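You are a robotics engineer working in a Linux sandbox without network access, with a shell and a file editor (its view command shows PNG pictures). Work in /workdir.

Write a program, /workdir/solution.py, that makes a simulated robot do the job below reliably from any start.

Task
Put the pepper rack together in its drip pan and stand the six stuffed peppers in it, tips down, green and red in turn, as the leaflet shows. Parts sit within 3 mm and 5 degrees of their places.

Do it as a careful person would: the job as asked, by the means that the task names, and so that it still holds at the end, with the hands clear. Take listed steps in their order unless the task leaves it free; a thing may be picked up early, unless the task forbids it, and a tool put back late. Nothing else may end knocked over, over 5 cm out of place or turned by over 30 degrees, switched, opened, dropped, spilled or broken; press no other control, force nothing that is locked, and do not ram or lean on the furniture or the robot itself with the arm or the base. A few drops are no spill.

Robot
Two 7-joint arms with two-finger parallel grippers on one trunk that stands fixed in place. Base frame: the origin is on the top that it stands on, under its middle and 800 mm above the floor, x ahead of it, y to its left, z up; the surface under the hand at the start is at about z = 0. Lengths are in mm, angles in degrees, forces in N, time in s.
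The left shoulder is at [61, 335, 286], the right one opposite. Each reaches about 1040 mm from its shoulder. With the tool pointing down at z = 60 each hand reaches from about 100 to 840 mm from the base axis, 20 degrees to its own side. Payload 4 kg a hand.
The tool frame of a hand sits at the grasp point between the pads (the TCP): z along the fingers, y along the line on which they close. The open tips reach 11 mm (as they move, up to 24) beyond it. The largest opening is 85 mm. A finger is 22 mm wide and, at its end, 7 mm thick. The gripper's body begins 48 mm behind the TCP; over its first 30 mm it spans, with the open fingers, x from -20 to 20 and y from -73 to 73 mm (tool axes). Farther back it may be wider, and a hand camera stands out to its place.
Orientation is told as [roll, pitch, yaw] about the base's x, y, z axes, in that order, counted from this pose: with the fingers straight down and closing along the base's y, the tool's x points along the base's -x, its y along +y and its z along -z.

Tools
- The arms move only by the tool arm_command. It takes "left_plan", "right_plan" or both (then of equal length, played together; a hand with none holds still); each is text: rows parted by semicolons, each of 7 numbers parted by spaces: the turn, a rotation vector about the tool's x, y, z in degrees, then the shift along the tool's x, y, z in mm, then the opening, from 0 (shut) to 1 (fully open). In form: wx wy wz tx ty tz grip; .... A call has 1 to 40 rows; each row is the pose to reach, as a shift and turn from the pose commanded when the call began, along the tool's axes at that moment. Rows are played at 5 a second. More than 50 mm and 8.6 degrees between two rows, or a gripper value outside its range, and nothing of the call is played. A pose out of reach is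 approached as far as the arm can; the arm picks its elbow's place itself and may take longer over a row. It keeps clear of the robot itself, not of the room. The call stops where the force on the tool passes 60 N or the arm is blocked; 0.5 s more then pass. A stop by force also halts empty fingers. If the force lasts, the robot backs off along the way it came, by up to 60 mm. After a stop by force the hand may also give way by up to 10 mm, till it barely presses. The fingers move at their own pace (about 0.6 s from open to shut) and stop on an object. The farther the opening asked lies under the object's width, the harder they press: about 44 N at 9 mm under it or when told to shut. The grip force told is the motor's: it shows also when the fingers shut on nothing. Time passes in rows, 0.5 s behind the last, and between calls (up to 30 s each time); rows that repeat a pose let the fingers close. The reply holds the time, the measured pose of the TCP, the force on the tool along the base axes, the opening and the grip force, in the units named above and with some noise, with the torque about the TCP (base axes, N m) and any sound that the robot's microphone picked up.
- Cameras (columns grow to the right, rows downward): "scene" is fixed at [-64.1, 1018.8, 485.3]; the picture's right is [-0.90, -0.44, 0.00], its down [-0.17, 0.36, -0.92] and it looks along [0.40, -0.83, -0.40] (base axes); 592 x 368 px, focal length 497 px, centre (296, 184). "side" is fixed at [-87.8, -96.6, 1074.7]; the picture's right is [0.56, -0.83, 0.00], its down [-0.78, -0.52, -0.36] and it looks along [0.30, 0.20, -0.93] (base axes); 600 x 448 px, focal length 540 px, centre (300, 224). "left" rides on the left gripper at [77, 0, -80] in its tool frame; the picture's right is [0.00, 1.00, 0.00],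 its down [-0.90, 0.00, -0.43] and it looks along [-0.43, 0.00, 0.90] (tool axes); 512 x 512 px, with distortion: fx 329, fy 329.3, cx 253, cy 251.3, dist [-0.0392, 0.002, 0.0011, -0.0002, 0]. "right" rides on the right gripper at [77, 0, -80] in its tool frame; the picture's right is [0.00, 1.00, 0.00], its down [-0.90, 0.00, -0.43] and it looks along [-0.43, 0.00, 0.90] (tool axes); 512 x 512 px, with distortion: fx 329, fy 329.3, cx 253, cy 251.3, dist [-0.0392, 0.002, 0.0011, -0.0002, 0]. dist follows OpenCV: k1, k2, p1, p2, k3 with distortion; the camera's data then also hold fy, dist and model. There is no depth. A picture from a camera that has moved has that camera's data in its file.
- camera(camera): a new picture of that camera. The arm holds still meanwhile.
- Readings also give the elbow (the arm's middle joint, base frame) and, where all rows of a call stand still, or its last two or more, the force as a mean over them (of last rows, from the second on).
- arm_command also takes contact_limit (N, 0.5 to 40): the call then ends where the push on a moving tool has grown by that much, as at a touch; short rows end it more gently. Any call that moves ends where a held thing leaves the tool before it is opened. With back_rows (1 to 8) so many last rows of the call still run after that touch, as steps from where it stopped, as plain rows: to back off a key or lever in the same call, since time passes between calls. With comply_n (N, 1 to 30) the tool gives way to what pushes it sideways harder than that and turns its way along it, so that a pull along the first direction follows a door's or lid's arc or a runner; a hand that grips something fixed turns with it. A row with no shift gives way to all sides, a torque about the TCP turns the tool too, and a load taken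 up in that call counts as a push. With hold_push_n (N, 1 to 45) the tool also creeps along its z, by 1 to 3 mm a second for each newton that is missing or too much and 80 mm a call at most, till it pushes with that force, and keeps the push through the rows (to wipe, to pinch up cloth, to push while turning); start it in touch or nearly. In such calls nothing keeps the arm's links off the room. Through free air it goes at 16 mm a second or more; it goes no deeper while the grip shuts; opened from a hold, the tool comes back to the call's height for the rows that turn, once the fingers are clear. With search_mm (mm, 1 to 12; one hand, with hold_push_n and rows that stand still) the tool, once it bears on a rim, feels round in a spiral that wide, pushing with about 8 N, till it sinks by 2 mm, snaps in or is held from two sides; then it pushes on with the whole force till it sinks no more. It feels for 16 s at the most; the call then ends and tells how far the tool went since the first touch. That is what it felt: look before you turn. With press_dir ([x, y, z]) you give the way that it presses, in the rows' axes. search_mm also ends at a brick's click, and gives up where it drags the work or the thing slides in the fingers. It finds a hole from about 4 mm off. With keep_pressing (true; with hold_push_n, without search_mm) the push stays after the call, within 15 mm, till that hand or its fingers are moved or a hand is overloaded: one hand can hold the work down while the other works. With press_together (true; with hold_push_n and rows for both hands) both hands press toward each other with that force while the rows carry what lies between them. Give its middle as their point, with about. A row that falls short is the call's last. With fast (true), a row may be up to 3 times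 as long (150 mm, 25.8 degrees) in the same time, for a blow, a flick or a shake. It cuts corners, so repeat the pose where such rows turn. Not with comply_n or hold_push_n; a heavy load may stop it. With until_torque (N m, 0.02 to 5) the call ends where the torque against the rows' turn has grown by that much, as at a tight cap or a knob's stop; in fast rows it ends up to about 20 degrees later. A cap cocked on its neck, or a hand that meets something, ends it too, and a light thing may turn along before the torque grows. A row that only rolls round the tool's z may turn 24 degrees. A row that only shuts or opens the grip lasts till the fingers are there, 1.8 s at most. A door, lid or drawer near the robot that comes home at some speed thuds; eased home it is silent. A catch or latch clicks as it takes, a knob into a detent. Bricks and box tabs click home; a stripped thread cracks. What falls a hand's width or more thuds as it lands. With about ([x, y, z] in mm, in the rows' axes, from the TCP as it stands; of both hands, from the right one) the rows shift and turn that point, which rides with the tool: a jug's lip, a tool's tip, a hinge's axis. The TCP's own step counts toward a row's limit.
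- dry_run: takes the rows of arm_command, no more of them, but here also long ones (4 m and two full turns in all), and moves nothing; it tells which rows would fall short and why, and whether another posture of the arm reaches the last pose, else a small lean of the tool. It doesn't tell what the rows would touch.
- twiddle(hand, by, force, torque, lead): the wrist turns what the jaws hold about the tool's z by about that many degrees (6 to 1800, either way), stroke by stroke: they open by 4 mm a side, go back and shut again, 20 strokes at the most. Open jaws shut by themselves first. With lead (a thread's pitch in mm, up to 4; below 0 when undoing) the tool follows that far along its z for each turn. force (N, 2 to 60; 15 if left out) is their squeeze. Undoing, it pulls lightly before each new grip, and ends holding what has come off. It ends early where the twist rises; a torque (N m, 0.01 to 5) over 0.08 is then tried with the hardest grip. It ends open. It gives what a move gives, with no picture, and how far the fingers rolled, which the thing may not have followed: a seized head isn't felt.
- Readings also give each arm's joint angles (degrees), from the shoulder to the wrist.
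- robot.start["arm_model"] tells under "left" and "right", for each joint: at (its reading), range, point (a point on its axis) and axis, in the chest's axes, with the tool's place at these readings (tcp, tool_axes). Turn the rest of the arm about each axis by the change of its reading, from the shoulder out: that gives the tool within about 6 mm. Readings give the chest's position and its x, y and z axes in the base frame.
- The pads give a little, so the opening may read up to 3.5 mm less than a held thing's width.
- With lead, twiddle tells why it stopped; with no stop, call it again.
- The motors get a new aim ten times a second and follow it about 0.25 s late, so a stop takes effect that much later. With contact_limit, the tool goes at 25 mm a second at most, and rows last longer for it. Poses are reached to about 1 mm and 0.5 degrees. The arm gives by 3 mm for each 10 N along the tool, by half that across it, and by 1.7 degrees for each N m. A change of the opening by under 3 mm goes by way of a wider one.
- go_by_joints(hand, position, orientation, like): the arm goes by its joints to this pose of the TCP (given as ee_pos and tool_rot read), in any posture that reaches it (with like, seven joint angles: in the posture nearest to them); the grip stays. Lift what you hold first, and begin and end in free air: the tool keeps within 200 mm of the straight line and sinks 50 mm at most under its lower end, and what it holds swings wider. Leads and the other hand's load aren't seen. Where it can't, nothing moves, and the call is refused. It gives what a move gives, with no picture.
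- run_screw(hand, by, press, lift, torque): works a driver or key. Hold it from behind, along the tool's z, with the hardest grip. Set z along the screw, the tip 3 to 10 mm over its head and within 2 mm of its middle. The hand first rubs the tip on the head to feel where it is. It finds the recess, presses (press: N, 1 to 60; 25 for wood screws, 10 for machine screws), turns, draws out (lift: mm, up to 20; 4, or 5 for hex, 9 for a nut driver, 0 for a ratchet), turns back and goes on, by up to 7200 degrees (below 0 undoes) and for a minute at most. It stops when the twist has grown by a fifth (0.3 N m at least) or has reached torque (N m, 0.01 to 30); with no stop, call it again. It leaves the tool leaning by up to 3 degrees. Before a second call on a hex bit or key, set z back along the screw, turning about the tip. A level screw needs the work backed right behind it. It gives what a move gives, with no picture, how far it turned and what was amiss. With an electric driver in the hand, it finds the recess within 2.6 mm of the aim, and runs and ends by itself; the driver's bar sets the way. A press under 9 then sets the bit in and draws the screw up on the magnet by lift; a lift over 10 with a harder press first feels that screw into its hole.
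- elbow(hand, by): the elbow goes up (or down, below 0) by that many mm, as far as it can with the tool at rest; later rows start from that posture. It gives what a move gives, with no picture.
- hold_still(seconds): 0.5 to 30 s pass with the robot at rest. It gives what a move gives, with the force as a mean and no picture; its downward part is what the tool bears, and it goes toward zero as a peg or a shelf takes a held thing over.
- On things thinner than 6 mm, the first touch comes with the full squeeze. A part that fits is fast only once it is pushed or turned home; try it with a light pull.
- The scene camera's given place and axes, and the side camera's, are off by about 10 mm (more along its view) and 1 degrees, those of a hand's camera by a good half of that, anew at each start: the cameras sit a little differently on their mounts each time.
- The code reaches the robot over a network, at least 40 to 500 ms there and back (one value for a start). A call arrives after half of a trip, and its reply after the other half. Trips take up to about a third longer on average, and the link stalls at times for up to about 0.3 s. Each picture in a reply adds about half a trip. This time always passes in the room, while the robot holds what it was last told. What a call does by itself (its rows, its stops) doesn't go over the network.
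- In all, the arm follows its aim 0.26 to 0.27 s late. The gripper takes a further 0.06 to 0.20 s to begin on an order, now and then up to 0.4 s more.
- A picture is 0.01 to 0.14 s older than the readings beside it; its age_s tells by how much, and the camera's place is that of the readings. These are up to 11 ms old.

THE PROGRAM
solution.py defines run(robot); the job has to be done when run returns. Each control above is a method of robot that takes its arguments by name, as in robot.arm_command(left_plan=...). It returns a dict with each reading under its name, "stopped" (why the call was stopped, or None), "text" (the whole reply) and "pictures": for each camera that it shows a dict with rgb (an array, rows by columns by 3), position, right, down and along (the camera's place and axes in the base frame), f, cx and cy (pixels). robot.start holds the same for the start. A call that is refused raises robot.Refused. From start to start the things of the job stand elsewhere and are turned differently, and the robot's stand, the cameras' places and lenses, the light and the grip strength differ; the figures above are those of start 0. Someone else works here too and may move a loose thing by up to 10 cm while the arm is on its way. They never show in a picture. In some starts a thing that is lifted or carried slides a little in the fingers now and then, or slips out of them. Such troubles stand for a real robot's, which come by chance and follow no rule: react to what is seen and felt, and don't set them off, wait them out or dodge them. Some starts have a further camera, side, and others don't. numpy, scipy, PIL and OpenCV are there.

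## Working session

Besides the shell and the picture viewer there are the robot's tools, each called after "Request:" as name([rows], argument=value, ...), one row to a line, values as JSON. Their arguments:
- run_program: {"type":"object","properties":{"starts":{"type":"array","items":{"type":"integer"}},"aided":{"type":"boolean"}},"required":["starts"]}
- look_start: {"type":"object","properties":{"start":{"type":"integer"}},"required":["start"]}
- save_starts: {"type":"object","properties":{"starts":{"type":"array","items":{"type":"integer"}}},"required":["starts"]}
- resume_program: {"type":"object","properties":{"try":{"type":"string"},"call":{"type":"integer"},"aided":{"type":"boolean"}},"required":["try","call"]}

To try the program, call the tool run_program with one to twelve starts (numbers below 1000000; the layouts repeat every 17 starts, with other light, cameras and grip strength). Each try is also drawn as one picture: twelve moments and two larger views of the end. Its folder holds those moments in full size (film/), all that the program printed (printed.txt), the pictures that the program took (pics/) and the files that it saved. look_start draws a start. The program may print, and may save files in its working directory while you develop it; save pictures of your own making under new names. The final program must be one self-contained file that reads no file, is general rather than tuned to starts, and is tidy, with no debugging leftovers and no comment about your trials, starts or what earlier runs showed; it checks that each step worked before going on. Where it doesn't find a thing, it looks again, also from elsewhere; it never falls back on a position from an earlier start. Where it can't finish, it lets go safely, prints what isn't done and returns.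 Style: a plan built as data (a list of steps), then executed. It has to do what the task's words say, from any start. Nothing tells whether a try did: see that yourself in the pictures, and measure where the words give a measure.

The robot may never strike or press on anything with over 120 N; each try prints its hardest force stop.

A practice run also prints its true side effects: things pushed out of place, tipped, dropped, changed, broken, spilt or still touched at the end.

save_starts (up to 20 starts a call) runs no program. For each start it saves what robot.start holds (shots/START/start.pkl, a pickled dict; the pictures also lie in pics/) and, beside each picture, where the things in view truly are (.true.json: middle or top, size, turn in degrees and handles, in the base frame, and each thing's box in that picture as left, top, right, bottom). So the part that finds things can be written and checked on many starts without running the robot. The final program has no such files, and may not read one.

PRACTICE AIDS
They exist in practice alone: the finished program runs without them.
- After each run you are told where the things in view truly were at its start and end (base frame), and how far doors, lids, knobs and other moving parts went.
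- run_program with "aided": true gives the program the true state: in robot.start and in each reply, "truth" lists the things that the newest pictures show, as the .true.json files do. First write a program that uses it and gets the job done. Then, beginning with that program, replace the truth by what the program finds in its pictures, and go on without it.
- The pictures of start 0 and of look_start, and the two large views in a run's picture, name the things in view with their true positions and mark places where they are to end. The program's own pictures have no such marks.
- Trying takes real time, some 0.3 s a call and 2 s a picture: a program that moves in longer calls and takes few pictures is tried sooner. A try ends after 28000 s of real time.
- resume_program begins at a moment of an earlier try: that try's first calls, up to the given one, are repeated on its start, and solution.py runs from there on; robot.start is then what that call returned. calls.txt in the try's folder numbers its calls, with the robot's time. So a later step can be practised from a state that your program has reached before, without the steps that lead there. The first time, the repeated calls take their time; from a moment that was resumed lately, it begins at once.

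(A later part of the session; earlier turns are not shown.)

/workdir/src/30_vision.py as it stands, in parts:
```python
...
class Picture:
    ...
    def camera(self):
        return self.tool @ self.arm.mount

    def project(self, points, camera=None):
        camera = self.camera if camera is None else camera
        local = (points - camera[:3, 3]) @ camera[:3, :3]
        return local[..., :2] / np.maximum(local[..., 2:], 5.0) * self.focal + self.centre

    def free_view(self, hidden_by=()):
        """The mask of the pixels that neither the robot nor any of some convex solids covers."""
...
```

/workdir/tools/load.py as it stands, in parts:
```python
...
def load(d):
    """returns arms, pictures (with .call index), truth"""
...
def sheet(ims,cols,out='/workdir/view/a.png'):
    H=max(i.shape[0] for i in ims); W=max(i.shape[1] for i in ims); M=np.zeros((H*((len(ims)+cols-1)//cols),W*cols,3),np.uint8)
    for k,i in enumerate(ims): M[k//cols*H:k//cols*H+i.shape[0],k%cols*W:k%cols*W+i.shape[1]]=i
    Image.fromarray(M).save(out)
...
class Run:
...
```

```bash
cd /workdir; cat src/80_job.py src/90_plan.py
```

```text
# ---------------------------------------------------------------------------------------------
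# The job
# ---------------------------------------------------------------------------------------------

SURVEY_SPOTS = [(370, -290), (400, 30), (370, 370)]
SURVEY_SHIFTS = [(0, 0), (-60, 50), (60, -60), (-70, -90), (50, 80)]
ALL_ROUND = range(0, 360, 30)
OTHER_SIDE = np.array([180, 160, 200, 135, 225, 90, 270])
HOVER = 60.0
IN_HAND_PLAY = (1, 8, 1, 5, 0.5, 5)
SLIDES = [np.array([0, swing, 0, across, 0, out]) for swing, across, out in product((-10, 0, 10), (-5, 0, 5), (0, 6))]
MISHAPS_WITH_ONE_HOLD = 3
SPIRAL = np.tile(ring(1, 0, 8), (3, 1)) * np.linspace(1, 2.6, 24)[:, None]
SWEEP = ring(4.5, 0, 28)[:, 1:2] * X


@dataclass
class Offer:
    """The tool poses (in a part's frame) by which a hand might take the part with some grip, and their costs."""
    arm: Arm
    part: Thing
    grip: Grip
    tools: np.ndarray
    costs: np.ndarray

    def courses(self):
        return [[raised(self.part.pose @ tool, height) for height in (HOVER, HOVER / 2, 0)] for tool in self.tools]


class Job:
    def __init__(self, robot):
        self.left, self.right = self.arms = Arm(robot, "left"), Arm(robot, "right")
        self.left.other, self.right.other = self.right, self.left
        self.table = Table()
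        self.surveys, self.overview = 0, []
        self.mishaps, self.tried_grasps = 0, []

    # Getting about

    def planner(self, arm, but=None, **options):
        return Planner(arm, self.table.furniture(), self.table.obstacles(but), **options)

    def reach(self, arm, courses, extra_costs=0.0, **options):
        """Take an arm to the start of the best course, the other arm making way if it is free to and hinders."""
        if arm.other.load is None or arm.load is not None:
            costs, postures = self.planner(arm, alone=True, **options).rate(courses)
            costs = costs + extra_costs
            if not np.isfinite(costs).any():
                raise NoWay(f"the {arm.name} arm cannot reach its goal")
            if (self.planner(arm, **options).rate(courses)[0] + extra_costs).min() < costs.min() + 1.5:
                with suppress(NoWay):
                    return self.planner(arm, **options).travel(courses, extra_costs)
            self.park(arm.other, arm.balls(postures[costs.argmin()]))
        return self.planner(arm, **options).travel(courses, extra_costs)

    def park(self, arm, clear_of=None):
        """Take an arm to its own side, where it is also well clear of some balls."""
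        side, planner = (1 if arm is self.left else -1), self.planner(arm)
        spots = grid((260, 360), side * np.array([400, 480, 580]), (170 if arm.load else 300, 420))
        tools = np.array([place(*spot, yaw) @ TOOL_DOWN for spot, yaw in product(spots, range(0, 360, 45))])
        costs = (tools[:, 2, 3] + np.abs(tools[:, 1, 3])) / 100
        if clear_of is not None:
            room = [gap_between(arm.balls(posture)[12:], clear_of) for posture in planner.rate(tools[:, None])[1]]
            costs += np.maximum(110 - np.array(room), 0) / 8
        planner.travel(tools[:, None], costs)

    def loaded_arm(self):
        return next((arm for arm in self.arms if arm.load), None)

    # Looking

    def onlooker(self, point):
        """The arm to look at a point with: the nearer one, if its hand is empty."""
        nearer = self.left if point[1] > -150 else self.right
        return nearer.other if nearer.load else nearer

    def view(self, arm, target, reaches, yaws, slants, veers=(0,)):
        """A picture of a point, from the handiest viewpoint that the other arm does not block.

        The first reach and slant are liked best, and so is a viewpoint that does not veer from its yaw.
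        """
        arm.set_fingers(FULL_OPENING)
        choices = np.array(list(product(reaches, yaws, veers, slants)), float)
        tools = np.array([viewpoint(target, reach, yaw + veer, slant) for reach, yaw, veer, slant in choices])
        costs = np.abs(choices - choices[0]) @ (1 / 30, 0, 1 / 5, 1 / 10)
        if arm.other.load:
            eyes = (tools @ arm.mount)[:, None, :3, 3]
            sight = np.pad(eyes + np.linspace(0, 0.85, 12)[:, None] * (target - eyes), [(0, 0), (0, 0), (0, 1)])
            costs = costs + np.maximum(25 - gap_between(sight, arm.other.balls()), 0) / 3
        self.reach(arm, tools[:, None], costs)
        return arm.look()

    def views(self, arm, target, reaches, yaws, slants):
        """Yields a picture of a point, and then one from the other side."""
        yield self.view(arm, target, reaches, yaws, slants)
        yield self.view(arm, target, reaches, heading(arm.pose @ TOOL_DOWN) + OTHER_SIDE, slants)

    def rack_yaws(self):
        """The yaws of viewpoints that have the whole length of the pan across the picture."""
        return heading(self.table.pan.pose) + np.add.outer((90, 270), (0, -15, 15)).ravel()

    def survey(self):
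        """Look the whole table over from high up, each time from other places."""
        offset = SURVEY_SHIFTS[self.surveys % len(SURVEY_SHIFTS)]
        self.surveys += 1
        self.overview = [self.view(self.onlooker(spot), np.r_[spot, 0], (480, 440), ALL_ROUND, (5, 15))
                         for spot in np.add(SURVEY_SPOTS, offset)]
        self.table.find_fixtures(self.overview)
        self.table.find_parts(self.overview)

    def calibrate(self):
        """Look at the pan with each hand from two sides, and set both cameras true by it."""
        pictures = list(self.overview)
        for arm in (self.right, self.left):
            pictures += self.views(arm, self.table.pan.pose[:3, 3], (260, 300), self.rack_yaws(), (8, 15, 25))
        for _ in range(2):
            calibrate_cameras(self.table.pan, self.table.boards(), pictures)
            self.table = Table()
            self.table.find_fixtures(self.overview)
        self.table.find_parts(self.overview)
        note("mounts", [untwist(inverse(CAMERA_MOUNT) @ arm.mount) for arm in self.arms], fmt(self.table.pan.pose))

    def inspect(self):
        """See what sits in the rack. What seems to have left it is looked for from the other side too."""
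        table, pictures = self.table, []
        middle, placed, loose = carry(table.pan.pose, 50 * Z), table.placed, table.loose
        for picture in self.views(self.onlooker(middle), middle, (270, 310), self.rack_yaws(), (8, 15, 25)):
            pictures.append(picture)
            table.placed, table.loose = dict(placed), list(loose)
            table.inspect(pictures)
            if set(placed) <= set(table.placed):
                break

    def study_doubtful(self, seat):
        """Look closely at doubtful parts for a seat while any is unaccounted for, and strike off the rest."""
        for part in alike(self.table.loose, seat):
            if not part.sure and self.table.missing(seat):
                middle = part.middle()
                with suppress(NoWay):
                    pictures = list(self.views(self.onlooker(middle), middle, (240, 280, 330), ALL_ROUND, (22, 12, 32)))
                    self.table.locate(part, pictures)
            if not part.sure:
                self.table.remove(part)

    def measure_load(self, arm, pictures):
        """Find how the part truly sits in the hand."""
        part, pads = arm.carried(), inverse(arm.load.pose) @ shift(12 * Z)
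        fit = fit_shape(part.kind.shape, part.pose, pictures, IN_HAND_PLAY, (5, 3, 2), axes=pads)
        if not fit.good(0.8):
            guesses = [part.pose @ pads @ twist(slide) @ inverse(pads) for slide in SLIDES]
            slid = best_of([fit_shape(part.kind.shape, guess, pictures, IN_HAND_PLAY, (10, 6, 3, 2), axes=pads)
                            for guess in guesses])
            note("slides", fit, slid)
            fit = slid if merit(slid) > merit(fit) + 0.06 else fit
        note("load", part.kind.name, untwist(inverse(pads) @ inverse(part.pose) @ fit.pose @ pads), fit)
        if not fit.good(0.45):
            raise Trouble(f"the {part.kind.name} cannot be made out in the {arm.name} hand")
        arm.load.pose = inverse(arm.pose) @ fit.pose

    # Taking hold and letting go

    def close_on(self, arm, part, grip, tool):
        """Bring open fingers from a hover round a part, and shut them on it."""
        arm.set_fingers(grip.opening)
        arm.grip, arm.way_out, grasp = grip, [arm.aim], part.pose @ tool
        touched = arm.feel(grasp @ shift(grip.farther * Z), force=5 if grip.farther else 7)
        miss = (inverse(grasp) @ arm.pose)[:3, 3]
        if touched and miss[2] < -3:
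            raise Trouble(f"the fingers met something on their way to the {part.kind.name}")
        arm.set_fingers(grip.squeeze)
        if abs(arm.width - grip.width) > 2.5:
            raise Trouble(f"the fingers did not get hold of the {part.kind.name}")
        arm.load = replace(part, pose=inverse(tool @ shift(miss * (X + Z))))

    def seating_courses(self, seat, load):
        """The ways to lower a part, held in a certain way, into its seat."""
        tools = [self.table.target(seat) @ turn(spin * Z) @ inverse(load.pose) for spin in seat.kind.seat_turns]
        return [[raised(tool, seat.kind.clearance), tool] for tool in tools]

    def offer(self, arm, part, grip, seat):
        """The plainest new ways in which a grip finds room round a part. A top grip must also reach the seat."""
        tools, costs = grip.choices()
        grasps = part.pose @ tools
        for tried in self.tried_grasps:
            costs += 10 * np.exp(-np.linalg.norm((grasps - tried)[:, :3, 3], axis=1) / 8)
        usable = (grasps[:, 2, 2] < -0.4) & (self.planner(arm, part, grip=grip).hand_room(grasps) > 0.3)
        best = np.flatnonzero(usable)[np.argsort(costs[usable])[:30]]
        tools, costs = tools[best], costs[best]
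        if grip is part.kind.top_grip:
            loads = [replace(part, pose=inverse(tool)) for tool in tools]
            costs += [self.planner(arm, part, grip=grip, load=load, alone=True)
                      .rate(self.seating_courses(seat, load))[0].min() for load in loads]
        return Offer(arm, part, grip, tools, costs)

    def price(self, offer):
        """Low for the plain grips, for the hand that suits the grip, and for a part that lies in the rack's way."""
        arm, part, grip = offer.arm, offer.part, offer.grip
        if not len(offer.tools):
            return np.inf
        rating = self.planner(arm, part, grip=grip, alone=True).rate(offer.courses())[0] + offer.costs
        return (rating.min() + 10 * ((arm is self.left) != (grip is part.kind.top_grip))
                + 30 * (grip in part.kind.spare_grips) + min(distance(part.pose, self.table.pan.pose), 200) / 5)

    def pick(self, seat):
        """Take up the handiest part for a seat. Returns the arm that holds it."""
        self.study_doubtful(seat)
        offers = [self.offer(arm, part, grip, seat) for arm, part in product(self.arms, alike(self.table.loose, seat))
                  for grip in part.kind.grips()]
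        if not offers:
            raise Trouble(f"no {seat.colour} {seat.kind.name} is in sight")
        offer = min(offers, key=self.price)
        arm, part, grip = offer.arm, offer.part, offer.grip
        if not len(offer.tools):
            raise Trouble(f"the fingers find no room round the {part.kind.name}")
        arm.set_fingers(FULL_OPENING)
        tool = offer.tools[self.reach(arm, offer.courses(), offer.costs, but=part, grip=grip)]
        self.table.confirm(part, arm.look())
        self.tried_grasps.append(part.pose @ tool)
        arm.move(raised(part.pose @ tool, HOVER - 15))
        self.close_on(arm, part, grip, tool)
        self.table.remove(part)
        self.mishaps, arm.way_out = 0, [raised(arm.aim, HOVER)]
        arm.back_out()
        return arm

    def meetings(self, giver):
        """Poses in which a part may be passed over, clear of the things and leaning towards the taker, and their costs."""
        spots = grid(range(240, 521, 70), range(-320, 241, 70), [0])
        things = [self.table.pan, *self.table.loose]
        room = np.min([box.gap(np.pad(spots, [(0, 0), (0, 1)])[:, None]) for thing in things for box in thing.boxes()], axis=0)
        costs = np.maximum(90 - room, 0) / 15 + np.linalg.norm(spots[:, :2] - giver.pose[:2, 3], axis=1) / 150
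        towards = 180 if giver is self.right else 0
        choices = product(np.argsort(costs)[:10], (-50, -25, 0, 25, 50), giver.load.kind.offerings)
        return zip(*[(place(*spots[index], towards + swing) @ offering, costs[index]) for index, swing, offering in choices])

    def hand_over(self, giver):
        """Pass a part that was picked up lying to the other hand, which takes it by its top. Returns that arm."""
        taker, grip = giver.other, giver.load.kind.top_grip
        tools = [grip.tool(grip.depths[0], flip=flip) for flip in EITHER_WAY]

        def takings(pose, backs):
            return [[pose @ raised(tool, back) for back in backs] for tool in tools]

        meetings, costs = self.meetings(giver)
        courses = [course for meeting in meetings for course in takings(meeting, (HOVER, 0))]
        takes = self.planner(taker, grip=grip, alone=True).rate(courses)[0].reshape(-1, len(tools)).min(axis=1)
        self.reach(giver, [[meeting @ inverse(giver.load.pose)] for meeting in meetings], costs + takes)
        taker.set_fingers(FULL_OPENING)
        tool = tools[self.reach(taker, takings(giver.carried().pose, (HOVER, 40)), grip=grip)]
        self.measure_load(giver, [giver.look(), taker.look()])
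        part = giver.carried()
        taker.move(part.pose @ raised(tool, 35))
        self.close_on(taker, part, grip, tool)
        taker.way_out, giver.way_out = None, [giver.aim @ shift(-HOVER * Z)]
        giver.let_go()
        giver.back_out()
        return taker

    def set_aside(self, arm):
        """Lay the part in a hand down on a bare spot of the table, as flat as the hand can."""
        tools, costs = [], []
        for lean in (0, -20, 20, -40, 40, -60, 60):
            tool = TOOL_DOWN @ turn(lean * Y)
            corners = np.concatenate(replace(arm.load, pose=tool @ arm.load.pose).solids())
            resting = shift(-np.r_[corners[:, :2].mean(axis=0), corners[:, 2].min()]) @ tool
            for x, y, yaw in product(range(200, 541, 68), range(-480, 481, 80), range(0, 360, 45)):
                tools.append(place(x, y, 0, yaw) @ resting)
                costs.append(np.ptp(corners[:, 2]) / 4 + distance(tools[-1], arm.pose) / 150)
        balls = moved_balls(np.array(tools) @ arm.load.pose, arm.load.kind.balls)
        room = np.min([box.gap(balls) for box in self.table.obstacles()], axis=0)
        usable = (room > 5) & (self.planner(arm).hand_room(np.array(tools)) > 4)
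        costs = np.where(usable, costs + np.maximum(70 - room, 0) / 4, np.inf)
        best = np.argsort(costs)[:150]
        tool = tools[best[self.reach(arm, [[raised(tools[index], HOVER), tools[index]] for index in best], costs[best])]]
        arm.way_out = [arm.aim]
        arm.feel(raised(tool, -3), force=3)
        self.table.loose.append(replace(arm.carried(), sure=False))
        arm.let_go()
        arm.back_out()

    def fetch(self, seat):
        """Get a part for a seat into the top grip of a hand. Returns that arm."""
        for _ in range(3):
            arm = self.loaded_arm() or self.pick(seat)
            if alike([arm.load], seat) and arm.grip not in seat.kind.spare_grips and self.mishaps < MISHAPS_WITH_ONE_HOLD:
                return arm if arm.grip is seat.kind.top_grip else self.hand_over(arm)
            self.set_aside(arm)
        raise Trouble(f"the {seat.kind.name} cannot be held so as to seat it")

    # Seating

    def watch(self, arm, point, facing):
        """Pictures of a hand's work: its own, and one by the other hand from about some direction in the pan's frame."""
        yaws = heading(self.table.pan.pose) + np.add(facing, EITHER_WAY)
        side_view = self.view(arm.other, point, (290, 340, 400), yaws, (55, 45, 65, 35), (0, -12, 12, -25, 25, -45, 45))
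        return [arm.look(), side_view]

    def seat_leg(self, arm, seat):
        pictures = self.watch(arm, carry(arm.carried().pose, 20 * Z), 0)
        self.measure_load(arm, pictures)
        self.table.pan.pose = self.table.sight_pan(pictures, arm.carried().solids())
        tool = nearest_turn(self.table.target(seat), arm.carried().pose) @ inverse(arm.load.pose)
        arm.come_down(tool, SOCKET_TOP - PAN_FLOOR + 5)
        arm.feel(raised(tool, -5), force=6, step=2.5)
        note("leg ends", fmt(inverse(self.table.target(seat)) @ arm.carried().pose))
        arm.work_in(tool, SPIRAL, 6)
        if arm.pose[2, 3] > tool[2, 3] + 4:
            raise Trouble("the leg did not go home in its socket")

    def seat_plate(self, arm, seat):
        """A leg may lean in its socket. The sweep is wide enough to catch its tab even as it drags the tab along."""
        pan = self.table.pan.pose
        pictures = self.watch(arm, carry(pan, 60 * Z), 90)
        self.measure_load(arm, pictures)
        upright, upturned = (fit_shape(CHANNEL, arm.carried().pose @ way_up, pictures[1:], (0, 0, 0, 0.3, 0.3, 0.3), (3, 2))
                             for way_up in (np.eye(4), UPSIDE_DOWN))
        if upturned.agreement > upright.agreement + 0.1:
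            arm.load.pose = arm.load.pose @ UPSIDE_DOWN
            self.set_aside(arm)
            raise Trouble("the plate was held upside down")
        self.table.sight_pan(pictures[1:], arm.carried().solids(), 2.0)
        tool = nearest_turn(self.table.target(seat), arm.carried().pose) @ inverse(arm.load.pose)
        arm.come_down(tool, PAN_FLOOR + LEG_HEIGHT - PLATE_TOP + 7)
        arm.feel(tool, force=2.5, step=2.0)
        note("plate felt", fmt(inverse(self.table.target(seat)) @ arm.carried().pose))
        arm.work_in(tool, SWEEP @ pan[:3, :3].T, 5)
        self.measure_load(arm, [arm.look(), arm.other.look()])
        note("plate ends", fmt(inverse(self.table.target(seat)) @ arm.carried().pose))
        if carry(arm.carried().pose, np.outer((-SLOT, SLOT), X))[:, 2].max() > PLATE_TOP + 6:
            raise Trouble("the plate did not go down over both tabs")
        arm.centre_load(self.table.target(seat))
        note("plate centred", fmt(inverse(self.table.target(seat)) @ arm.carried().pose))

    def seat_pepper(self, arm, seat):
        pictures = [arm.look()]
        self.measure_load(arm, pictures)
        hole, plate = self.table.target(seat), self.table.measure(PLATE_SEAT, pictures, arm.carried().solids())
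        if plate.count >= 20:
            believed, hole = hole, plate.pose @ inverse(PLATE_SEAT.pose) @ seat.pose
            if not plate.good(0.55, 20) or distance(hole, believed) > 6:
                raise Trouble("the rack is no longer where it was")
        tool = hole @ turn(heading(inverse(hole) @ arm.carried().pose) * Z) @ inverse(arm.load.pose)
        arm.move(raised(tool, 5 - PEPPER_TIP))
        arm.feel(raised(tool, 0.5), force=3, step=3.0)
        note("pepper ends", fmt(inverse(hole) @ arm.carried().pose))
        if arm.pose[2, 3] > tool[2, 3] + 10:
            raise Trouble("the pepper did not go into its hole")
        arm.centre_load(hole)
        note("pepper centred", fmt(inverse(hole) @ arm.carried().pose))

    def fill(self, seat):
        """Fetch a part, set it in its seat, and see that it sits there."""
        arm = self.fetch(seat)
        self.reach(arm, self.seating_courses(seat, arm.load))
        arm.way_out = [arm.aim]
        {LEG: self.seat_leg, PLATE: self.seat_plate, PEPPER: self.seat_pepper}[seat.kind](arm, seat)
        self.table.placed[seat] = inverse(self.table.pan.pose) @ self.table.target(seat)
        arm.way_out = [raised(arm.aim, HOVER)]
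        arm.let_go()
        arm.back_out()
        self.inspect()
        if seat not in self.table.placed:
            raise Trouble(f"the {seat.kind.name} does not sit as it should")

    # Getting out of trouble

    def back_off(self):
        """Take both hands out of close work, an empty one first and with its fingers open."""
        for arm in sorted(self.arms, key=lambda arm: arm.load is not None):
            if arm.load is None and arm.way_out:
                arm.let_go()
            arm.back_out()

    def recover(self):
        """Back off and look afresh: at the pan if a part is in hand, or else at everything."""
        self.mishaps += 1
        self.back_off()
        if arm := self.loaded_arm():
            self.park(arm)
            self.table.find_pan([self.view(arm.other, self.table.pan.pose[:3, 3], (420, 380), ALL_ROUND, (5, 15))])
        else:
            self.survey()

    def withdraw(self):
        """Lay down whatever is still held, and take the hands clear."""
        self.back_off()
        if arm := self.loaded_arm():
            self.set_aside(arm)
        for arm in self.arms:
            self.park(arm)


# ---------------------------------------------------------------------------------------------
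# The plan
# ---------------------------------------------------------------------------------------------

ATTEMPTS = 9


@dataclass(eq=False)
class Step:
    name: str
    action: object
    seat: Seat = None


PLAN = [Step("find the pan and the parts", Job.survey),
        Step("set the cameras true", Job.calibrate),
        *[Step(f"stand leg {number} in its socket", Job.fill, seat) for number, seat in enumerate(LEG_SEATS, 1)],
        Step("lay the plate over the tabs", Job.fill, PLATE_SEAT),
        *[Step(f"stand a {colour} pepper in hole {number}", Job.fill, seat) for colour in ("green", "red")
          for number, seat in enumerate(PEPPER_SEATS, 1) if seat.colour == colour],
        Step("take the hands clear", Job.withdraw)]


def run(robot):
    job = Job(robot)
    finished, failures, upset = set(), dict.fromkeys(PLAN, 0), False

    def open_steps():
        return [step for step in PLAN if (step.seat not in job.table.placed if step.seat else step not in finished)]

    while open_steps() and max(failures.values()) < ATTEMPTS:
        step = open_steps()[0]
        try:
            if upset:
                job.recover()
                if step.action not in (Job.survey, Job.calibrate):
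                    job.inspect()
            else:
                note("==", step.name)
                step.action(job, *([step.seat] if step.seat else []))
                finished.add(step)
            upset = False
        except Trouble as trouble:
            print(f"{step.name}: {trouble}")
            note("!!", trouble)
            failures[step] += 1
            upset = True
    if open_steps():
        with suppress(Trouble):
            job.withdraw()
            finished.add(PLAN[-1])
    for step in open_steps():
        print(f"not done: {step.name}")
```

```bash
cd /workdir; cat tools/load.py; cat tools/rec.py tools/dev.py tools/drop.py tools/drop_p.py tools/resume.py tools/build.py; cat tools/tr.sh
```

```text
import glob,pickle,time,json,sys
for f in sorted(glob.glob('/workdir/src/[1-9]*.py')): exec(compile(open(f).read(),f,'exec'))
from PIL import Image
np.set_printoptions(precision=2,suppress=True,linewidth=200)
class Stub:
    def __init__(s,start): s.start=start
def load(d):
    """returns arms, pictures (with .call index), truth"""
    st,log=pickle.load(open(f'/workdir/runs/{d}/log.pkl','rb'))
    rb=Stub(st); L,R=Arm(rb,'left'),Arm(rb,'right'); L.other,R.other=R,L; A={'left':L,'right':R}; P=[]; T={}
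    for i,(n,k,r) in enumerate(log):
        if isinstance(r,str): continue
        for t in r.get('truth',[]): T[(t['name'],tuple(t['centre']))]=t
        if n=='camera':
            p=Picture(r['pictures'][k['camera']],A[k['camera']]); p.call=i+1; P.append(p)
        else: L._read(r); R._read(r)
    return A,P,list(T.values())
def draw(p,things,scale=2):
    im=cv2.resize(np.clip(p.rgb,0,255).astype(np.uint8),None,fx=scale,fy=scale,interpolation=cv2.INTER_CUBIC)
    for shape,pose in things:
        cam=inverse(pose)@p.camera; pts,_=shape.outline(p,cam)
        for u,v in (p.project(pts,cam)+.5)*scale-.5:
            if 0<=u<im.shape[1]-1 and 0<=v<im.shape[0]-1: im[int(round(v)),int(round(u))]=(0,255,255)
    return im
def sheet(ims,cols,out='/workdir/view/a.png'):
    H=max(i.shape[0] for i in ims); W=max(i.shape[1] for i in ims); M=np.zeros((H*((len(ims)+cols-1)//cols),W*cols,3),np.uint8)
    for k,i in enumerate(ims): M[k//cols*H:k//cols*H+i.shape[0],k%cols*W:k%cols*W+i.shape[1]]=i
    Image.fromarray(M).save(out)
def fmt(T): return '(%.1f,%.1f,%.1f|%.1f s%.1f)'%(*T[:3,3],heading(T),slope(T))
def note(*a): print(*a)
class Run:
    def __init__(s,d):
        s.A,P,s.T=load(d); s.P={p.call:p for p in P}; s.F=pickle.load(open(f'/workdir/runs/{d}/fits.pkl','rb'))
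    def args(s,i):
        f=s.F[i]; sh=globals()[f['shape']]; sh=getattr(sh,'shape',sh); pics=[s.P[c] for c in f['calls']]
        for p,m in zip(pics,f['mounts']): p.arm.mount=m
        return dict(shape=sh,guess=f['guess'],pictures=pics,play=f['play'],reaches=f['reaches'],hidden_by=f['hidden_by'],axes=f['axes'])
    def refit(s,i,**k): return fit_shape(**{**s.args(i),**k})
    def crops(s,i,pose=None,size=380,full=False,**k):
        a={**s.args(i),**k}; pose=s.F[i]['pose'] if pose is None else pose; out=[]
        for p in a['pictures']:
            m=Match(p,a['shape'],pose,2,p.free_view(a['hidden_by'])); cam=inverse(pose)@p.camera
            px=p.project(a['shape'].outline(p,cam)[0],cam); good=p.project(carry(pose,m.points))[abs(m.gaps(pose))<1]
            q=np.clip(px,0,511); c=(q.min(0)+q.max(0))/2; h=max(np.ptp(q,axis=0).max()/2+18,40)
            if full: c,h=np.array([255.5,255.5]),256
            k_=size/(2*h); M=np.array([[k_,0,size/2-k_*c[0]],[0,k_,size/2-k_*c[1]]])
            im=cv2.warpAffine(np.clip(p.rgb,0,255).astype(np.uint8),M,(size,size),flags=cv2.INTER_CUBIC)
            mask=p.free_view(a['hidden_by']); vis=mask[q[:,1].astype(int),q[:,0].astype(int)]>0
            for pts,col in((px[~vis],(90,90,255)),(px[vis],(255,0,255)),(good,(0,255,0))):
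                for u,v in pts@M[:,:2].T+M[:,2]: cv2.circle(im,(int(round(u)),int(round(v))),1,col,-1)
            cv2.putText(im,'#%d c%d %s'%(i,p.call,p.arm.name[0]),(4,14),0,.5,(255,255,0)); out.append(im)
        return out
def arms_at(d,call):
    st,log=pickle.load(open(f'/workdir/runs/{d}/log.pkl','rb')); rb=Stub(st); L,R=Arm(rb,'left'),Arm(rb,'right'); L.other,R.other=R,L
    for n,k,r in log[:call]:
        if n!='camera' and not isinstance(r,str): L._read(r); R._read(r)
    L.aim,R.aim=L.pose,R.pose
    return {'left':L,'right':R}
def explain(pl,courses,extra=0,top=2):
    costs,post=pl.rate(courses); costs=costs+extra; print('finite',np.isfinite(costs).sum(),'of',len(costs),'start',pl.arm.joints,'gaps',np.ravel(pl.gaps(pl.arm.joints[None],True)))
    for i in np.argsort(costs)[:top]:
        print(' goal',post[i],'%.1f'%costs[i],fmt(courses[i][0]))
        for route in pl._routes(post[i]):
            path=np.concatenate([route[:1],*[np.linspace(a,b,int(abs(b-a).max()/3)+2)[1:] for a,b in zip(route,route[1:])]])
            w,c=pl.gaps(path,True); print('   ',len(route),pl._clear(path),'wide %.0f@%d close %.0f@%d of %d play %.0f'%(w.min(),w.argmin(),c.min(),c.argmin(),len(w),pl.chain.play(path).min()))
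def noway(d,k):
    s=pickle.load(open(f'/workdir/runs/{d}/noway.pkl','rb'))[k]; pl=Planner(arms_at(d,s['call'])[s['name']],[],[])
    pl.hand,pl.load,pl.others=s['hand'],s['load'],s['others']; pl.furniture=[Box(*b) for b in s['furniture']]; pl.things=[Box(*b) for b in s['things']]
    return pl,s['courses'],s['extra']
class Stop(BaseException): pass
class Replayer:
    class Refused(Exception): pass
    def __init__(s,d,upto): s.start,s.all=pickle.load(open(f'/workdir/runs/{d}/log.pkl','rb')); s.log=[]; s.upto=upto
    def __getattr__(s,n):
        def g(**k):
            i=len(s.log)
            if i>=min(s.upto,len(s.all)): raise Stop()
            m,a,r=s.all[i]
            if m!=n or set(a)!=set(k) or a.get('camera')!=k.get('camera'): print('replay differs at',i+1,m,n); raise Stop()
            s.log.append(r)
            if isinstance(r,str): raise s.Refused(r)
            return r
        return g
def replay(d,upto,own=True,quiet=True):
    """namespace and job of a run's program (own: as it was then) just before call upto+1"""
    import types
    src=open(f'/workdir/runs/{d}/solution.py').read().split('# ---- dev')[0] if own else ''.join(open(f).read() for f in sorted(glob.glob('/workdir/src/*.py')))
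    mod=types.ModuleType('rp'); sys.modules['rp']=mod; ns=mod.__dict__; exec(compile(src,'rp','exec'),ns); ns['fmt']=fmt; ns['note']=(lambda *a:0) if quiet else note
    jobs=[]; init=ns['Job'].__init__
    def new(s,r): init(s,r); jobs.append(s)
    ns['Job'].__init__=new
    try: ns['run'](Replayer(d,upto))
    except Stop: pass
    return mod,jobs[0]
# ---- dev: record calls
import pickle, time, traceback, zlib
np.set_printoptions(precision=1, suppress=True, linewidth=200)
TRACE = []
def note(*a): TRACE.append(' '.join(str(x) for x in a))
class Rec:
    def __init__(s, robot):
        s.r = robot; s.start = robot.start; s.Refused = robot.Refused; s.log = []; s.t = 0
    def __getattr__(s, n):
        f = getattr(s.r, n)
        def g(**k):
            try: r = f(**k)
            except s.Refused as e:
                s.log.append((n, k, str(e))); note('   [%d] REFUSED' % len(s.log), n, e); raise
            s.log.append((n, k, r)); s.t = r.get('time_s', s.t)
            h = k.get('hand') or k.get('camera') or ('left' if 'left_plan' in k else 'right')
            if n == 'camera': note('   [%d] pic %s' % (len(s.log), h))
            elif n != 'hold_still':
                extra = [(a, b) for a, b in r.items() if not a.startswith(('left_', 'right_', 'chest', 'left joints allow', 'right joints allow')) and a not in ('text', 'pictures', 'stopped', 'time_s', 'truth')]
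                note('   [%d] t%.0f %s %s%s' % (len(s.log), s.t, h, 'JOINTS' if n == 'go_by_joints' else 'rows%d' % (k[h + '_plan'].count(';') + 1), ' feel' if 'contact_limit' in k else ''),
                      r[h + '_ee_pos'], r[h + '_tool_rot'], 'w', r[h + '_width'], r[h + '_finger_force'], 'F', r[h + '_ft_force'], (r['stopped'] or '')[:110], extra or '')
            return r
        return g
    def save(s):
        pickle.dump((s.start, s.log), open('log.pkl', 'wb')); open('trace.txt', 'w').write('\n'.join(TRACE) + '\n')
def recorded(fn):
    def run(robot):
        rec = Rec(robot)
        try: fn(rec)
        except Exception: print(traceback.format_exc())
        rec.save()
    return run
def fmt(T): return '(%.1f,%.1f,%.1f|%.1f s%.1f)'%(*T[:3,3],heading(T),slope(T))
FITS = []
_fit_shape, _look = fit_shape, Arm.look
def _dev_look(self):
    p = _look(self); p.call = len(self.robot.log); return p
Arm.look = _dev_look
def fit_shape(shape, guess, pictures, play, reaches=(8, 5, 3, 2), hidden_by=(), axes=np.eye(4)):
    f = _fit_shape(shape, guess, pictures, play, reaches, hidden_by, axes)
    name = next((k for k, v in globals().items() if v is shape or getattr(v, 'shape', None) is shape), '?')
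    FITS.append(dict(shape=name, guess=guess, calls=[p.call for p in pictures], mounts=[p.arm.mount for p in pictures], play=play, reaches=reaches, hidden_by=list(hidden_by), axes=axes, pose=f.pose, agreement=f.agreement, count=f.count))
    f.index = len(FITS) - 1
    return f
_note = note
def note(*a): _note(*[round(x, 2) if isinstance(x, float) else '%.2f/%d #%d' % (x.agreement, x.count, getattr(x, "index", -1)) if isinstance(x, Fit) else x for x in a])
_run = recorded(run)
def run(robot):
    _run(robot); pickle.dump(FITS, open('fits.pkl', 'wb'))
STATES = []
_travel = Planner.travel
def _dev_travel(self, courses, extra_costs=0.0):
    try: return _travel(self, courses, extra_costs)
    except NoWay:
        note('noway', self.arm.name, len(STATES), 'finite', int(np.isfinite(self.rate(courses)[0] + extra_costs).sum()), 'of', len(courses))
        STATES.append(dict(name=self.arm.name, call=len(self.arm.robot.log), courses=np.array(courses), extra=extra_costs, hand=self.hand, load=self.load, others=self.others,
                           furniture=[(b.pose, b.half) for b in self.furniture], things=[(b.pose, b.half) for b in self.things]))
        pickle.dump(STATES, open('noway.pkl', 'wb')); raise
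Planner.travel = _dev_travel
# dev: open the fingers in mid-carry now and then
import random
_plain_play = Arm._play
RNG = {}
def _drop_play(self, rows, **options):
    rng = RNG.setdefault(0, random.Random(int(np.asarray(self.robot.start['pictures']['left']['rgb'], int).sum()) + SALT))
    if self.load and not self.other.load and not options and len(rows) > 4 and BUDGET[self.load.kind.name] > 0:
        for k in range(2, len(rows) - 2):
            if rng.random() < RATE[self.load.kind.name]:
                BUDGET[self.load.kind.name] -= 1
                wide = min(self.width + 14, 85)
                seq = [(r, self.opening) for r in rows[:k]] + [(rows[k], wide)] * 3 + [(rows[k], self.opening)] * 3
                plan = "; ".join(" ".join(f"{v:.3f}" for v in (*r, o / 85)) for r, o in seq[:40])
                note('DROP', self.load.kind.name, self.load.colour, self.name, fmt(self.aim @ twist(rows[k]) @ self.load.pose))
                return self._call(self.robot.arm_command, self.aim @ twist(rows[k]), **{f"{self.name}_plan": plan})
    return _plain_play(self, rows, **options)
Arm._play = _drop_play
BUDGET = dict(leg=0, plate=0, pepper=5); RATE = dict(leg=0, plate=0, pepper=0.025); SALT = 0
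# dev: begin in the middle of a job
def _take_stock(job):
    job.table.stocked_holders = []; job.inspect(); job.survey()
PLAN.insert(2, Step("take stock", _take_stock))
_run0 = run
def run(robot):
    if "arm_model" not in robot.start:
        print("no arm model in start")
        robot.start = {**MODEL, **robot.start}
    _run0(robot)
"""build.py [dev tail files...]: concatenate src into solution.py, with an optional dev tail."""
import sys,glob
s=''.join(open(f).read() for f in sorted(glob.glob('/workdir/src/*.py')))
for f in sys.argv[1:]: s+='\n\n'+open(f).read()
open('/workdir/solution.py','w').write(s)
compile(s,'solution.py','exec'); print(len(s.splitlines()),'lines')
#!/bin/bash
# tr.sh RUN [from] [to]: notes only; with a range of calls: everything in it
if [ -z "$2" ]; then grep -v '^   \[' /workdir/runs/$1/trace.txt | cut -c1-170
else awk -v a=$2 -v b=$3 '/^   \[/{n=substr($1,2)+0} n>=a&&n<=b' /workdir/runs/$1/trace.txt | cut -c1-190 | sed 's/, /,/g'; fi
```

```bash
cd /workdir; ls runs/024_start69 runs/024_start69/pics | head -60; grep -n -A25 "DROP\|drop" runs/024_start69/printed.txt | head -80
```

```text
runs/024_start69:
calls.txt
film
film.png
fits.pkl
log.pkl
pics
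printed.txt
solution.py
trace.txt

runs/024_start69/pics:
000_left.json
000_left.png
000_right.json
000_right.png
000_scene.json
000_scene.png
000_side.json
000_side.png
002_right.json
002_right.png
005_left.json
005_left.png
007_left.json
007_left.png
010_right.json
010_right.png
012_right.json
012_right.png
016_left.json
016_left.png
019_left.json
019_left.png
022_left.json
022_left.png
032_right.json
032_right.png
033_left.json
033_left.png
044_left.json
044_left.png
048_left.json
048_left.png
058_right.json
058_right.png
059_left.json
059_left.png
071_left.json
071_left.png
073_left.json
073_left.png
076_left.json
076_left.png
079_left.json
079_left.png
090_right.json
090_right.png
091_left.json
091_left.png
```

```bash
cd /workdir; bash tools/tr.sh 024_start69 | tail -n +28 | head -70; bash tools/tr.sh 024_start70 | grep -A14 DROP | head -60
```

```text
confirm leg (330.6,429.9,8.0|-1.9 s0.0) -> (330.7,430.5,8.0|-2.0 s0.6) 0.88/17 #54
load leg [-0.  -0.6 -0.  -1.7 -0.   2.9] 0.96/49 #56
confirm pan (353.5,120.0,0.0|135.1 s0.0) -> (353.5,120.6,0.0|135.2 s0.0) 1.00/222 #57
leg ends (-0.3,0.5,-3.5|180.0 s0.1)
confirm pan (353.5,120.6,0.0|135.2 s0.0) -> (353.6,120.3,0.0|135.0 s0.0) 1.00/204 #58
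measure plate (-0.0,-0.3,-3.3|0.0 s0.4) 0.09/341 #59
measure leg (0.2,-0.0,-0.0|0.0 s0.1) 0.97/33 #60
measure leg (0.1,0.0,0.0|0.0 s0.0) 1.00/31 #61
== lay the plate over the tabs
locate plate (442.6,476.8,27.4|88.1 s1.3) -> (442.2,477.3,27.6|88.1 s0.3) 0.93/621 #63
confirm plate (442.2,477.3,27.6|88.1 s0.3) -> (442.3,477.6,27.6|88.0 s0.2) 1.00/195 #110
load plate [ 0.   0.4 -0.   1.   0.3 -0.4] 0.90/333 #111
confirm pan (353.6,120.3,0.0|135.0 s0.0) -> (353.2,120.1,0.0|135.2 s0.0) 1.00/92 #114
plate felt (0.4,-0.5,0.1|-0.1 s0.3)
load plate [ 0.5  0.1  0.1  0.1 -0.2 -0.3] 0.95/333 #115
plate ends (0.3,-0.6,0.4|-0.2 s0.2)
plate centred (0.3,-0.6,0.4|-0.2 s0.2)
confirm pan (353.6,120.3,0.0|135.0 s0.0) -> (353.6,120.5,0.0|135.1 s0.0) 1.00/109 #116
measure plate (0.1,-0.6,0.1|-0.1 s0.3) 1.00/326 #117
measure pepper (-1.6,2.9,0.6|-0.0 s0.0) 0.27/26 #118
measure pepper (-0.4,2.6,0.5|-0.0 s0.0) 0.19/26 #119
measure pepper (0.1,3.0,0.6|-0.0 s0.0) 0.16/25 #120
measure pepper (-0.0,2.7,0.5|-0.0 s0.0) 0.21/24 #121
measure pepper (3.7,2.9,0.9|-0.0 s0.0) 0.33/24 #122
measure pepper (0.2,1.5,0.8|-0.0 s0.0) 0.26/23 #123
== stand a green pepper in hole 1
locate pepper (477.8,-310.6,24.5|-96.4 s89.8) -> (473.0,-309.0,24.7|-94.0 s91.7) 0.85/115 #124
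confirm pepper (473.0,-309.0,24.7|-94.0 s91.7) -> (472.9,-309.2,24.6|-94.4 s91.8) 0.95/76 #136
DROP pepper green right (471.8,-309.3,84.7|-94.5 s91.8)
!! the pepper slipped out of the right hand
found green pepper (371.1,-150.5,24.6|-94.5 s89.6) 0.84/64 #140
found green pepper (478.9,-234.3,24.5|-94.4 s89.7) 0.87/55 #141
found green pepper (470.5,-310.6,24.3|-95.5 s89.4) 0.88/34 #142
found red pepper (484.7,-159.4,24.4|-94.6 s89.3) 0.91/69 #143
found red pepper (365.4,-225.2,24.3|-94.3 s89.4) 0.86/66 #144
found red pepper (359.4,-300.2,24.4|-94.5 s89.9) 0.90/31 #145
confirm pan (353.8,120.8,-0.0|135.0 s0.0) -> (353.7,120.5,-0.0|135.0 s0.0) 0.99/190 #146
measure plate (0.2,-0.5,0.1|-0.1 s0.3) 1.00/347 #147
measure pepper (-2.1,0.5,0.4|-0.0 s0.0) 0.16/25 #148
measure pepper (0.1,-0.5,-0.1|-0.0 s0.0) 0.12/25 #149
measure pepper (0.0,0.0,0.0|-0.0 s0.0) 0.00/25 #150
measure pepper (0.0,0.0,0.0|-0.0 s0.0) 0.00/26 #151
measure pepper (2.6,-0.6,0.3|-0.0 s0.0) 0.08/26 #152
measure pepper (2.2,0.7,0.4|-0.0 s0.0) 0.08/26 #153
== stand a green pepper in hole 1
confirm pepper (371.1,-150.5,24.6|-94.5 s89.6) -> (369.9,-150.5,24.3|-94.5 s90.8) 0.93/74 #154
DROP pepper green right (452.6,-65.4,80.4|-153.1 s67.3)
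!! the pepper slipped out of the right hand
found green pepper (470.6,-310.5,24.9|-95.7 s90.4) 0.87/54 #158
found green pepper (479.5,-234.2,24.7|-94.6 s89.9) 0.84/61 #159
found green pepper (482.7,-216.4,24.5|-152.1 s90.2) 0.36/42 #160
found red pepper (485.6,-159.4,24.6|-94.7 s89.8) 0.89/71 #161
found red pepper (358.6,-299.6,24.5|-94.3 s89.9) 0.80/44 #162
found red pepper (364.2,-224.9,24.7|-94.7 s90.4) 0.95/58 #163
confirm pan (353.2,120.9,0.0|135.1 s0.0) -> (353.7,121.0,0.0|135.0 s0.0) 0.98/188 #164
measure plate (0.2,-0.5,0.1|-0.1 s0.3) 1.00/345 #165
measure pepper (-2.6,1.7,0.4|0.0 s0.0) 0.17/24 #166
measure pepper (0.2,-0.7,-0.1|0.0 s0.0) 0.12/25 #167
measure pepper (-0.0,-0.0,0.0|0.0 s0.0) 0.00/25 #168
measure pepper (-0.0,0.0,-0.0|0.0 s0.0) 0.00/25 #169
measure pepper (2.8,-0.7,0.3|0.0 s0.0) 0.08/26 #170
measure pepper (3.1,4.9,1.0|0.0 s0.0) 0.23/26 #171
== stand a green pepper in hole 1
locate pepper (482.7,-216.4,24.5|-152.1 s90.2) -> (0.0,0.0,0.0|0.0 s0.0) 0.00/0 #-1
confirm pepper (479.5,-234.2,24.7|-94.6 s89.9) -> (478.8,-233.8,24.3|-94.7 s91.4) 0.85/75 #172
load pepper [-0.  -0.6 -0.3 -0.6 -0.   0.1] 0.95/85 #173
load pepper [-0.7 -0.1  0.1  1.4 -0.1 -0.9] 0.97/96 #174
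measure plate (0.1,-0.4,-0.2|-0.1 s0.1) 1.00/125 #175
pepper ends (-0.5,0.6,1.1|-20.2 s0.2)
pepper centred (-0.5,0.6,1.1|-20.2 s0.2)
DROP pepper green right (330.2,-369.2,84.2|-113.0 s90.2)
!! the pepper slipped out of the right hand
found green pepper (329.2,-374.3,24.6|-112.9 s90.1) 0.86/36 #177
found green pepper (284.1,-187.2,24.8|-112.6 s90.8) 0.92/49 #178
found green pepper (326.1,-387.2,24.5|-66.0 s90.0) 0.44/16 #179
found red pepper (390.3,-232.2,25.0|-112.7 s90.6) 0.93/61 #180
found red pepper (225.8,-325.1,25.0|-112.3 s90.8) 0.95/55 #181
found red pepper (255.1,-256.1,24.9|-112.8 s90.7) 0.88/56 #182
confirm pan (451.0,88.6,0.0|3.9 s0.0) -> (450.7,89.5,0.0|3.9 s0.0) 1.00/187 #183
measure plate (-0.4,-0.4,0.3|0.1 s0.3) 1.00/333 #184
measure pepper (0.3,-0.1,-0.1|-0.0 s0.0) 1.00/24 #185
measure pepper (3.1,-0.1,-0.5|-0.0 s0.0) 0.17/24 #186
measure pepper (-3.9,0.3,0.4|-0.0 s0.0) 0.08/25 #187
measure pepper (0.0,-0.0,0.0|-0.0 s0.0) 0.00/25 #188
measure pepper (3.6,0.4,0.4|-0.0 s0.0) 0.12/26 #189
--
DROP pepper green right (380.0,-110.0,110.0|180.0 s42.0)
!! the pepper slipped out of the right hand
found green pepper (328.7,-373.9,24.7|-113.3 s90.6) 0.93/44 #195
found green pepper (337.6,-365.3,24.5|-176.7 s89.8) 0.40/40 #196
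found green pepper (353.1,-380.6,24.4|104.7 s90.2) 0.24/45 #197
found red pepper (225.7,-324.6,24.6|-113.0 s90.1) 0.89/44 #198
found red pepper (389.7,-231.6,24.6|-112.9 s89.6) 0.85/65 #199
found red pepper (254.9,-255.7,24.8|-112.9 s90.6) 0.90/58 #200
confirm pan (450.6,88.9,0.0|3.8 s0.0) -> (450.5,89.4,0.0|3.9 s0.0) 1.00/188 #201
measure plate (-0.4,-0.4,0.3|0.1 s0.3) 1.00/333 #202
measure pepper (0.3,-0.1,-0.2|-0.0 s0.0) 1.00/24 #203
measure pepper (2.5,-0.2,-0.4|-0.0 s0.0) 0.16/25 #204
measure pepper (0.0,-0.0,0.0|-0.0 s0.0) 0.00/25 #205
measure pepper (0.0,-0.0,0.0|-0.0 s0.0) 0.00/25 #206
measure pepper (3.0,0.8,0.3|-0.0 s0.0) 0.12/26 #207
```

```bash
cd /workdir; cat > /tmp/a.py <<'E'
exec(open('tools/load.py').read())
ims=[]
for d,pos,c0 in (('024_start69',(431,-39,33),114),('024_start70',(380,-62,33),166)):
    R=Run(d); n=0
    for c,p in R.P.items():
        if c<c0: continue
        u,v=p.project(np.array(pos,float))
        if 30<u<480 and 30<v<480 and p.free_view()[int(v),int(u)] and n<6:
            r=np.linalg.norm(p.camera[:3,3]-pos); h=int(329*70/r); k=300/(2*h)
            M=np.array([[k,0,150-k*u],[0,k,150-k*v]])
            im=cv2.warpAffine(np.clip(p.rgb,0,255).astype(np.uint8),M,(300,300),flags=cv2.INTER_CUBIC)
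            cv2.putText(im,'c%d r%d'%(c,r),(4,14),0,.5,(255,255,0)); ims.append(im); n+=1
sheet(ims,6)
E
python3 /tmp/a.py
```

```text
(no output)
```

View /workdir/view/a.png

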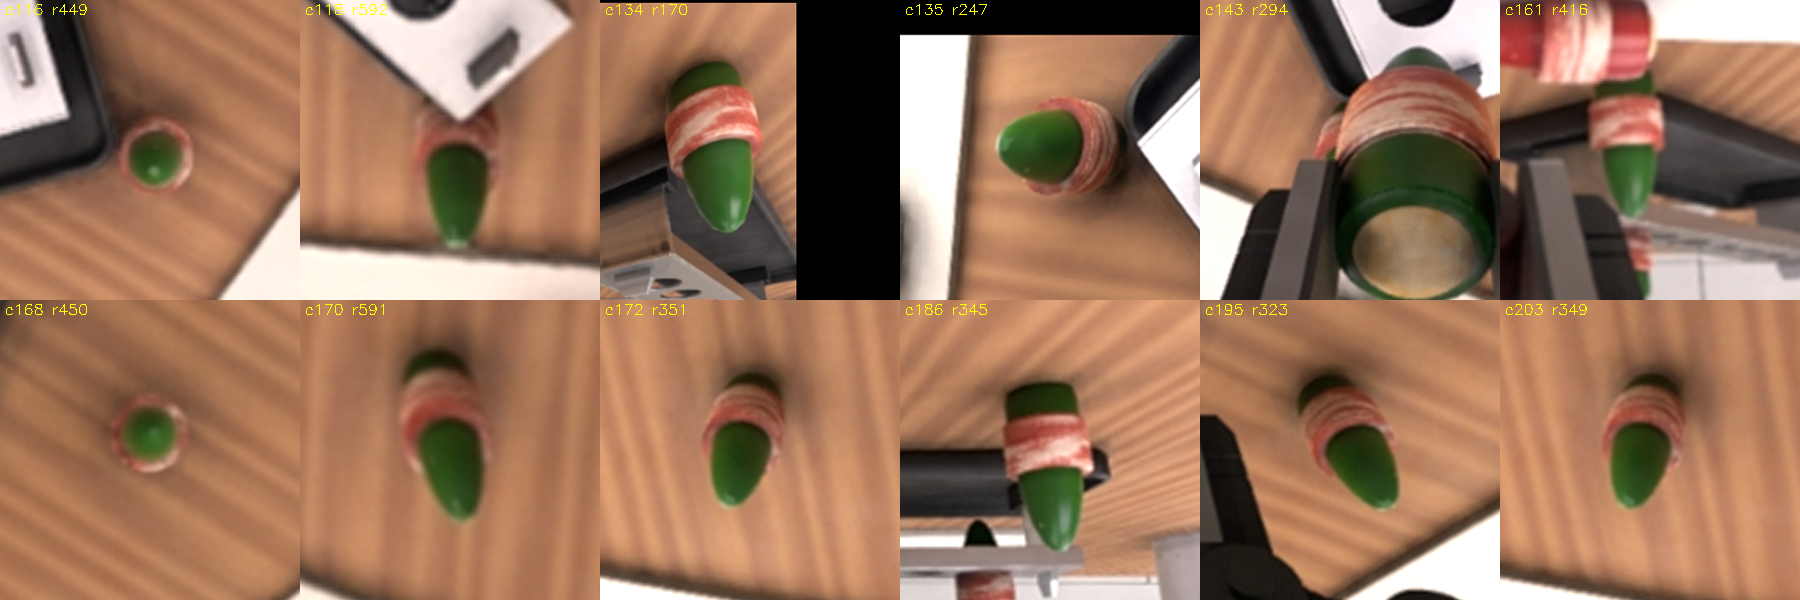

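```bash
cd /workdir; bash tools/tr.sh 024_start72 | grep -v "measure pepper" | grep -A22 "DROP pepper red" | tail -42; cat > /tmp/a.py <<'E'
exec(open('tools/load.py').read())
ims=[]
for d,pos,c0 in (('024_start72',(400,26,20),328),):
    R=Run(d); n=0
    for c,p in R.P.items():
        if c<c0: continue
        u,v=p.project(np.array(pos,float))
        if 30<u<480 and 30<v<480 and p.free_view()[int(v),int(u)] and n<10:
            r=np.linalg.norm(p.camera[:3,3]-pos); h=int(329*90/r); k=300/(2*h)
            M=np.array([[k,0,150-k*u],[0,k,150-k*v]])
            im=cv2.warpAffine(np.clip(p.rgb,0,255).astype(np.uint8),M,(300,300),flags=cv2.INTER_CUBIC)
            cv2.putText(im,'c%d r%d'%(c,r),(4,14),0,.5,(255,255,0)); ims.append(im); n+=1
sheet(ims,5)
E
python3 /tmp/a.py
```

```text
DROP pepper red left (400.2,-23.8,166.3|140.1 s9.5)
!! the pepper slipped out of the left hand
confirm pan (431.4,6.2,0.0|131.2 s0.0) -> (431.2,5.6,0.0|131.2 s0.0) 0.99/176 #411
measure plate (-0.4,0.5,0.3|0.0 s0.2) 1.00/224 #412
== stand a red pepper in hole 6
!! no red pepper is in sight
confirm pan (431.6,6.2,0.0|131.3 s0.0) -> (431.1,5.8,0.0|131.2 s0.0) 0.99/177 #422
measure plate (-0.6,0.5,0.2|0.0 s0.2) 1.00/223 #423
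== stand a red pepper in hole 6
!! no red pepper is in sight
found red pepper (403.4,21.5,20.7|-124.7 s90.3) 1.00/11 #433
confirm pan (431.8,6.0,0.0|131.2 s0.0) -> (431.7,5.9,0.0|131.2 s0.0) 0.98/176 #434
measure plate (-0.5,0.5,0.0|0.0 s0.2) 1.00/223 #435
== stand a red pepper in hole 6
locate pepper (403.4,21.5,20.7|-124.7 s90.3) -> (0.0,0.0,0.0|0.0 s0.0) 0.00/0 #-1
!! no red pepper is in sight
found red pepper (403.3,23.0,20.7|-122.5 s90.2) 1.00/21 #445
confirm pan (431.5,6.2,0.0|131.3 s0.0) -> (431.3,5.7,0.0|131.2 s0.0) 1.00/185 #446
measure plate (-0.5,0.4,-0.1|0.0 s0.2) 1.00/225 #447
== stand a red pepper in hole 6
!! the fingers find no room round the pepper
found red pepper (402.9,21.4,20.6|-122.2 s90.0) 1.00/11 #457
confirm pan (431.4,6.0,0.0|131.2 s0.0) -> (431.0,5.6,0.0|131.2 s0.0) 1.00/180 #458
```

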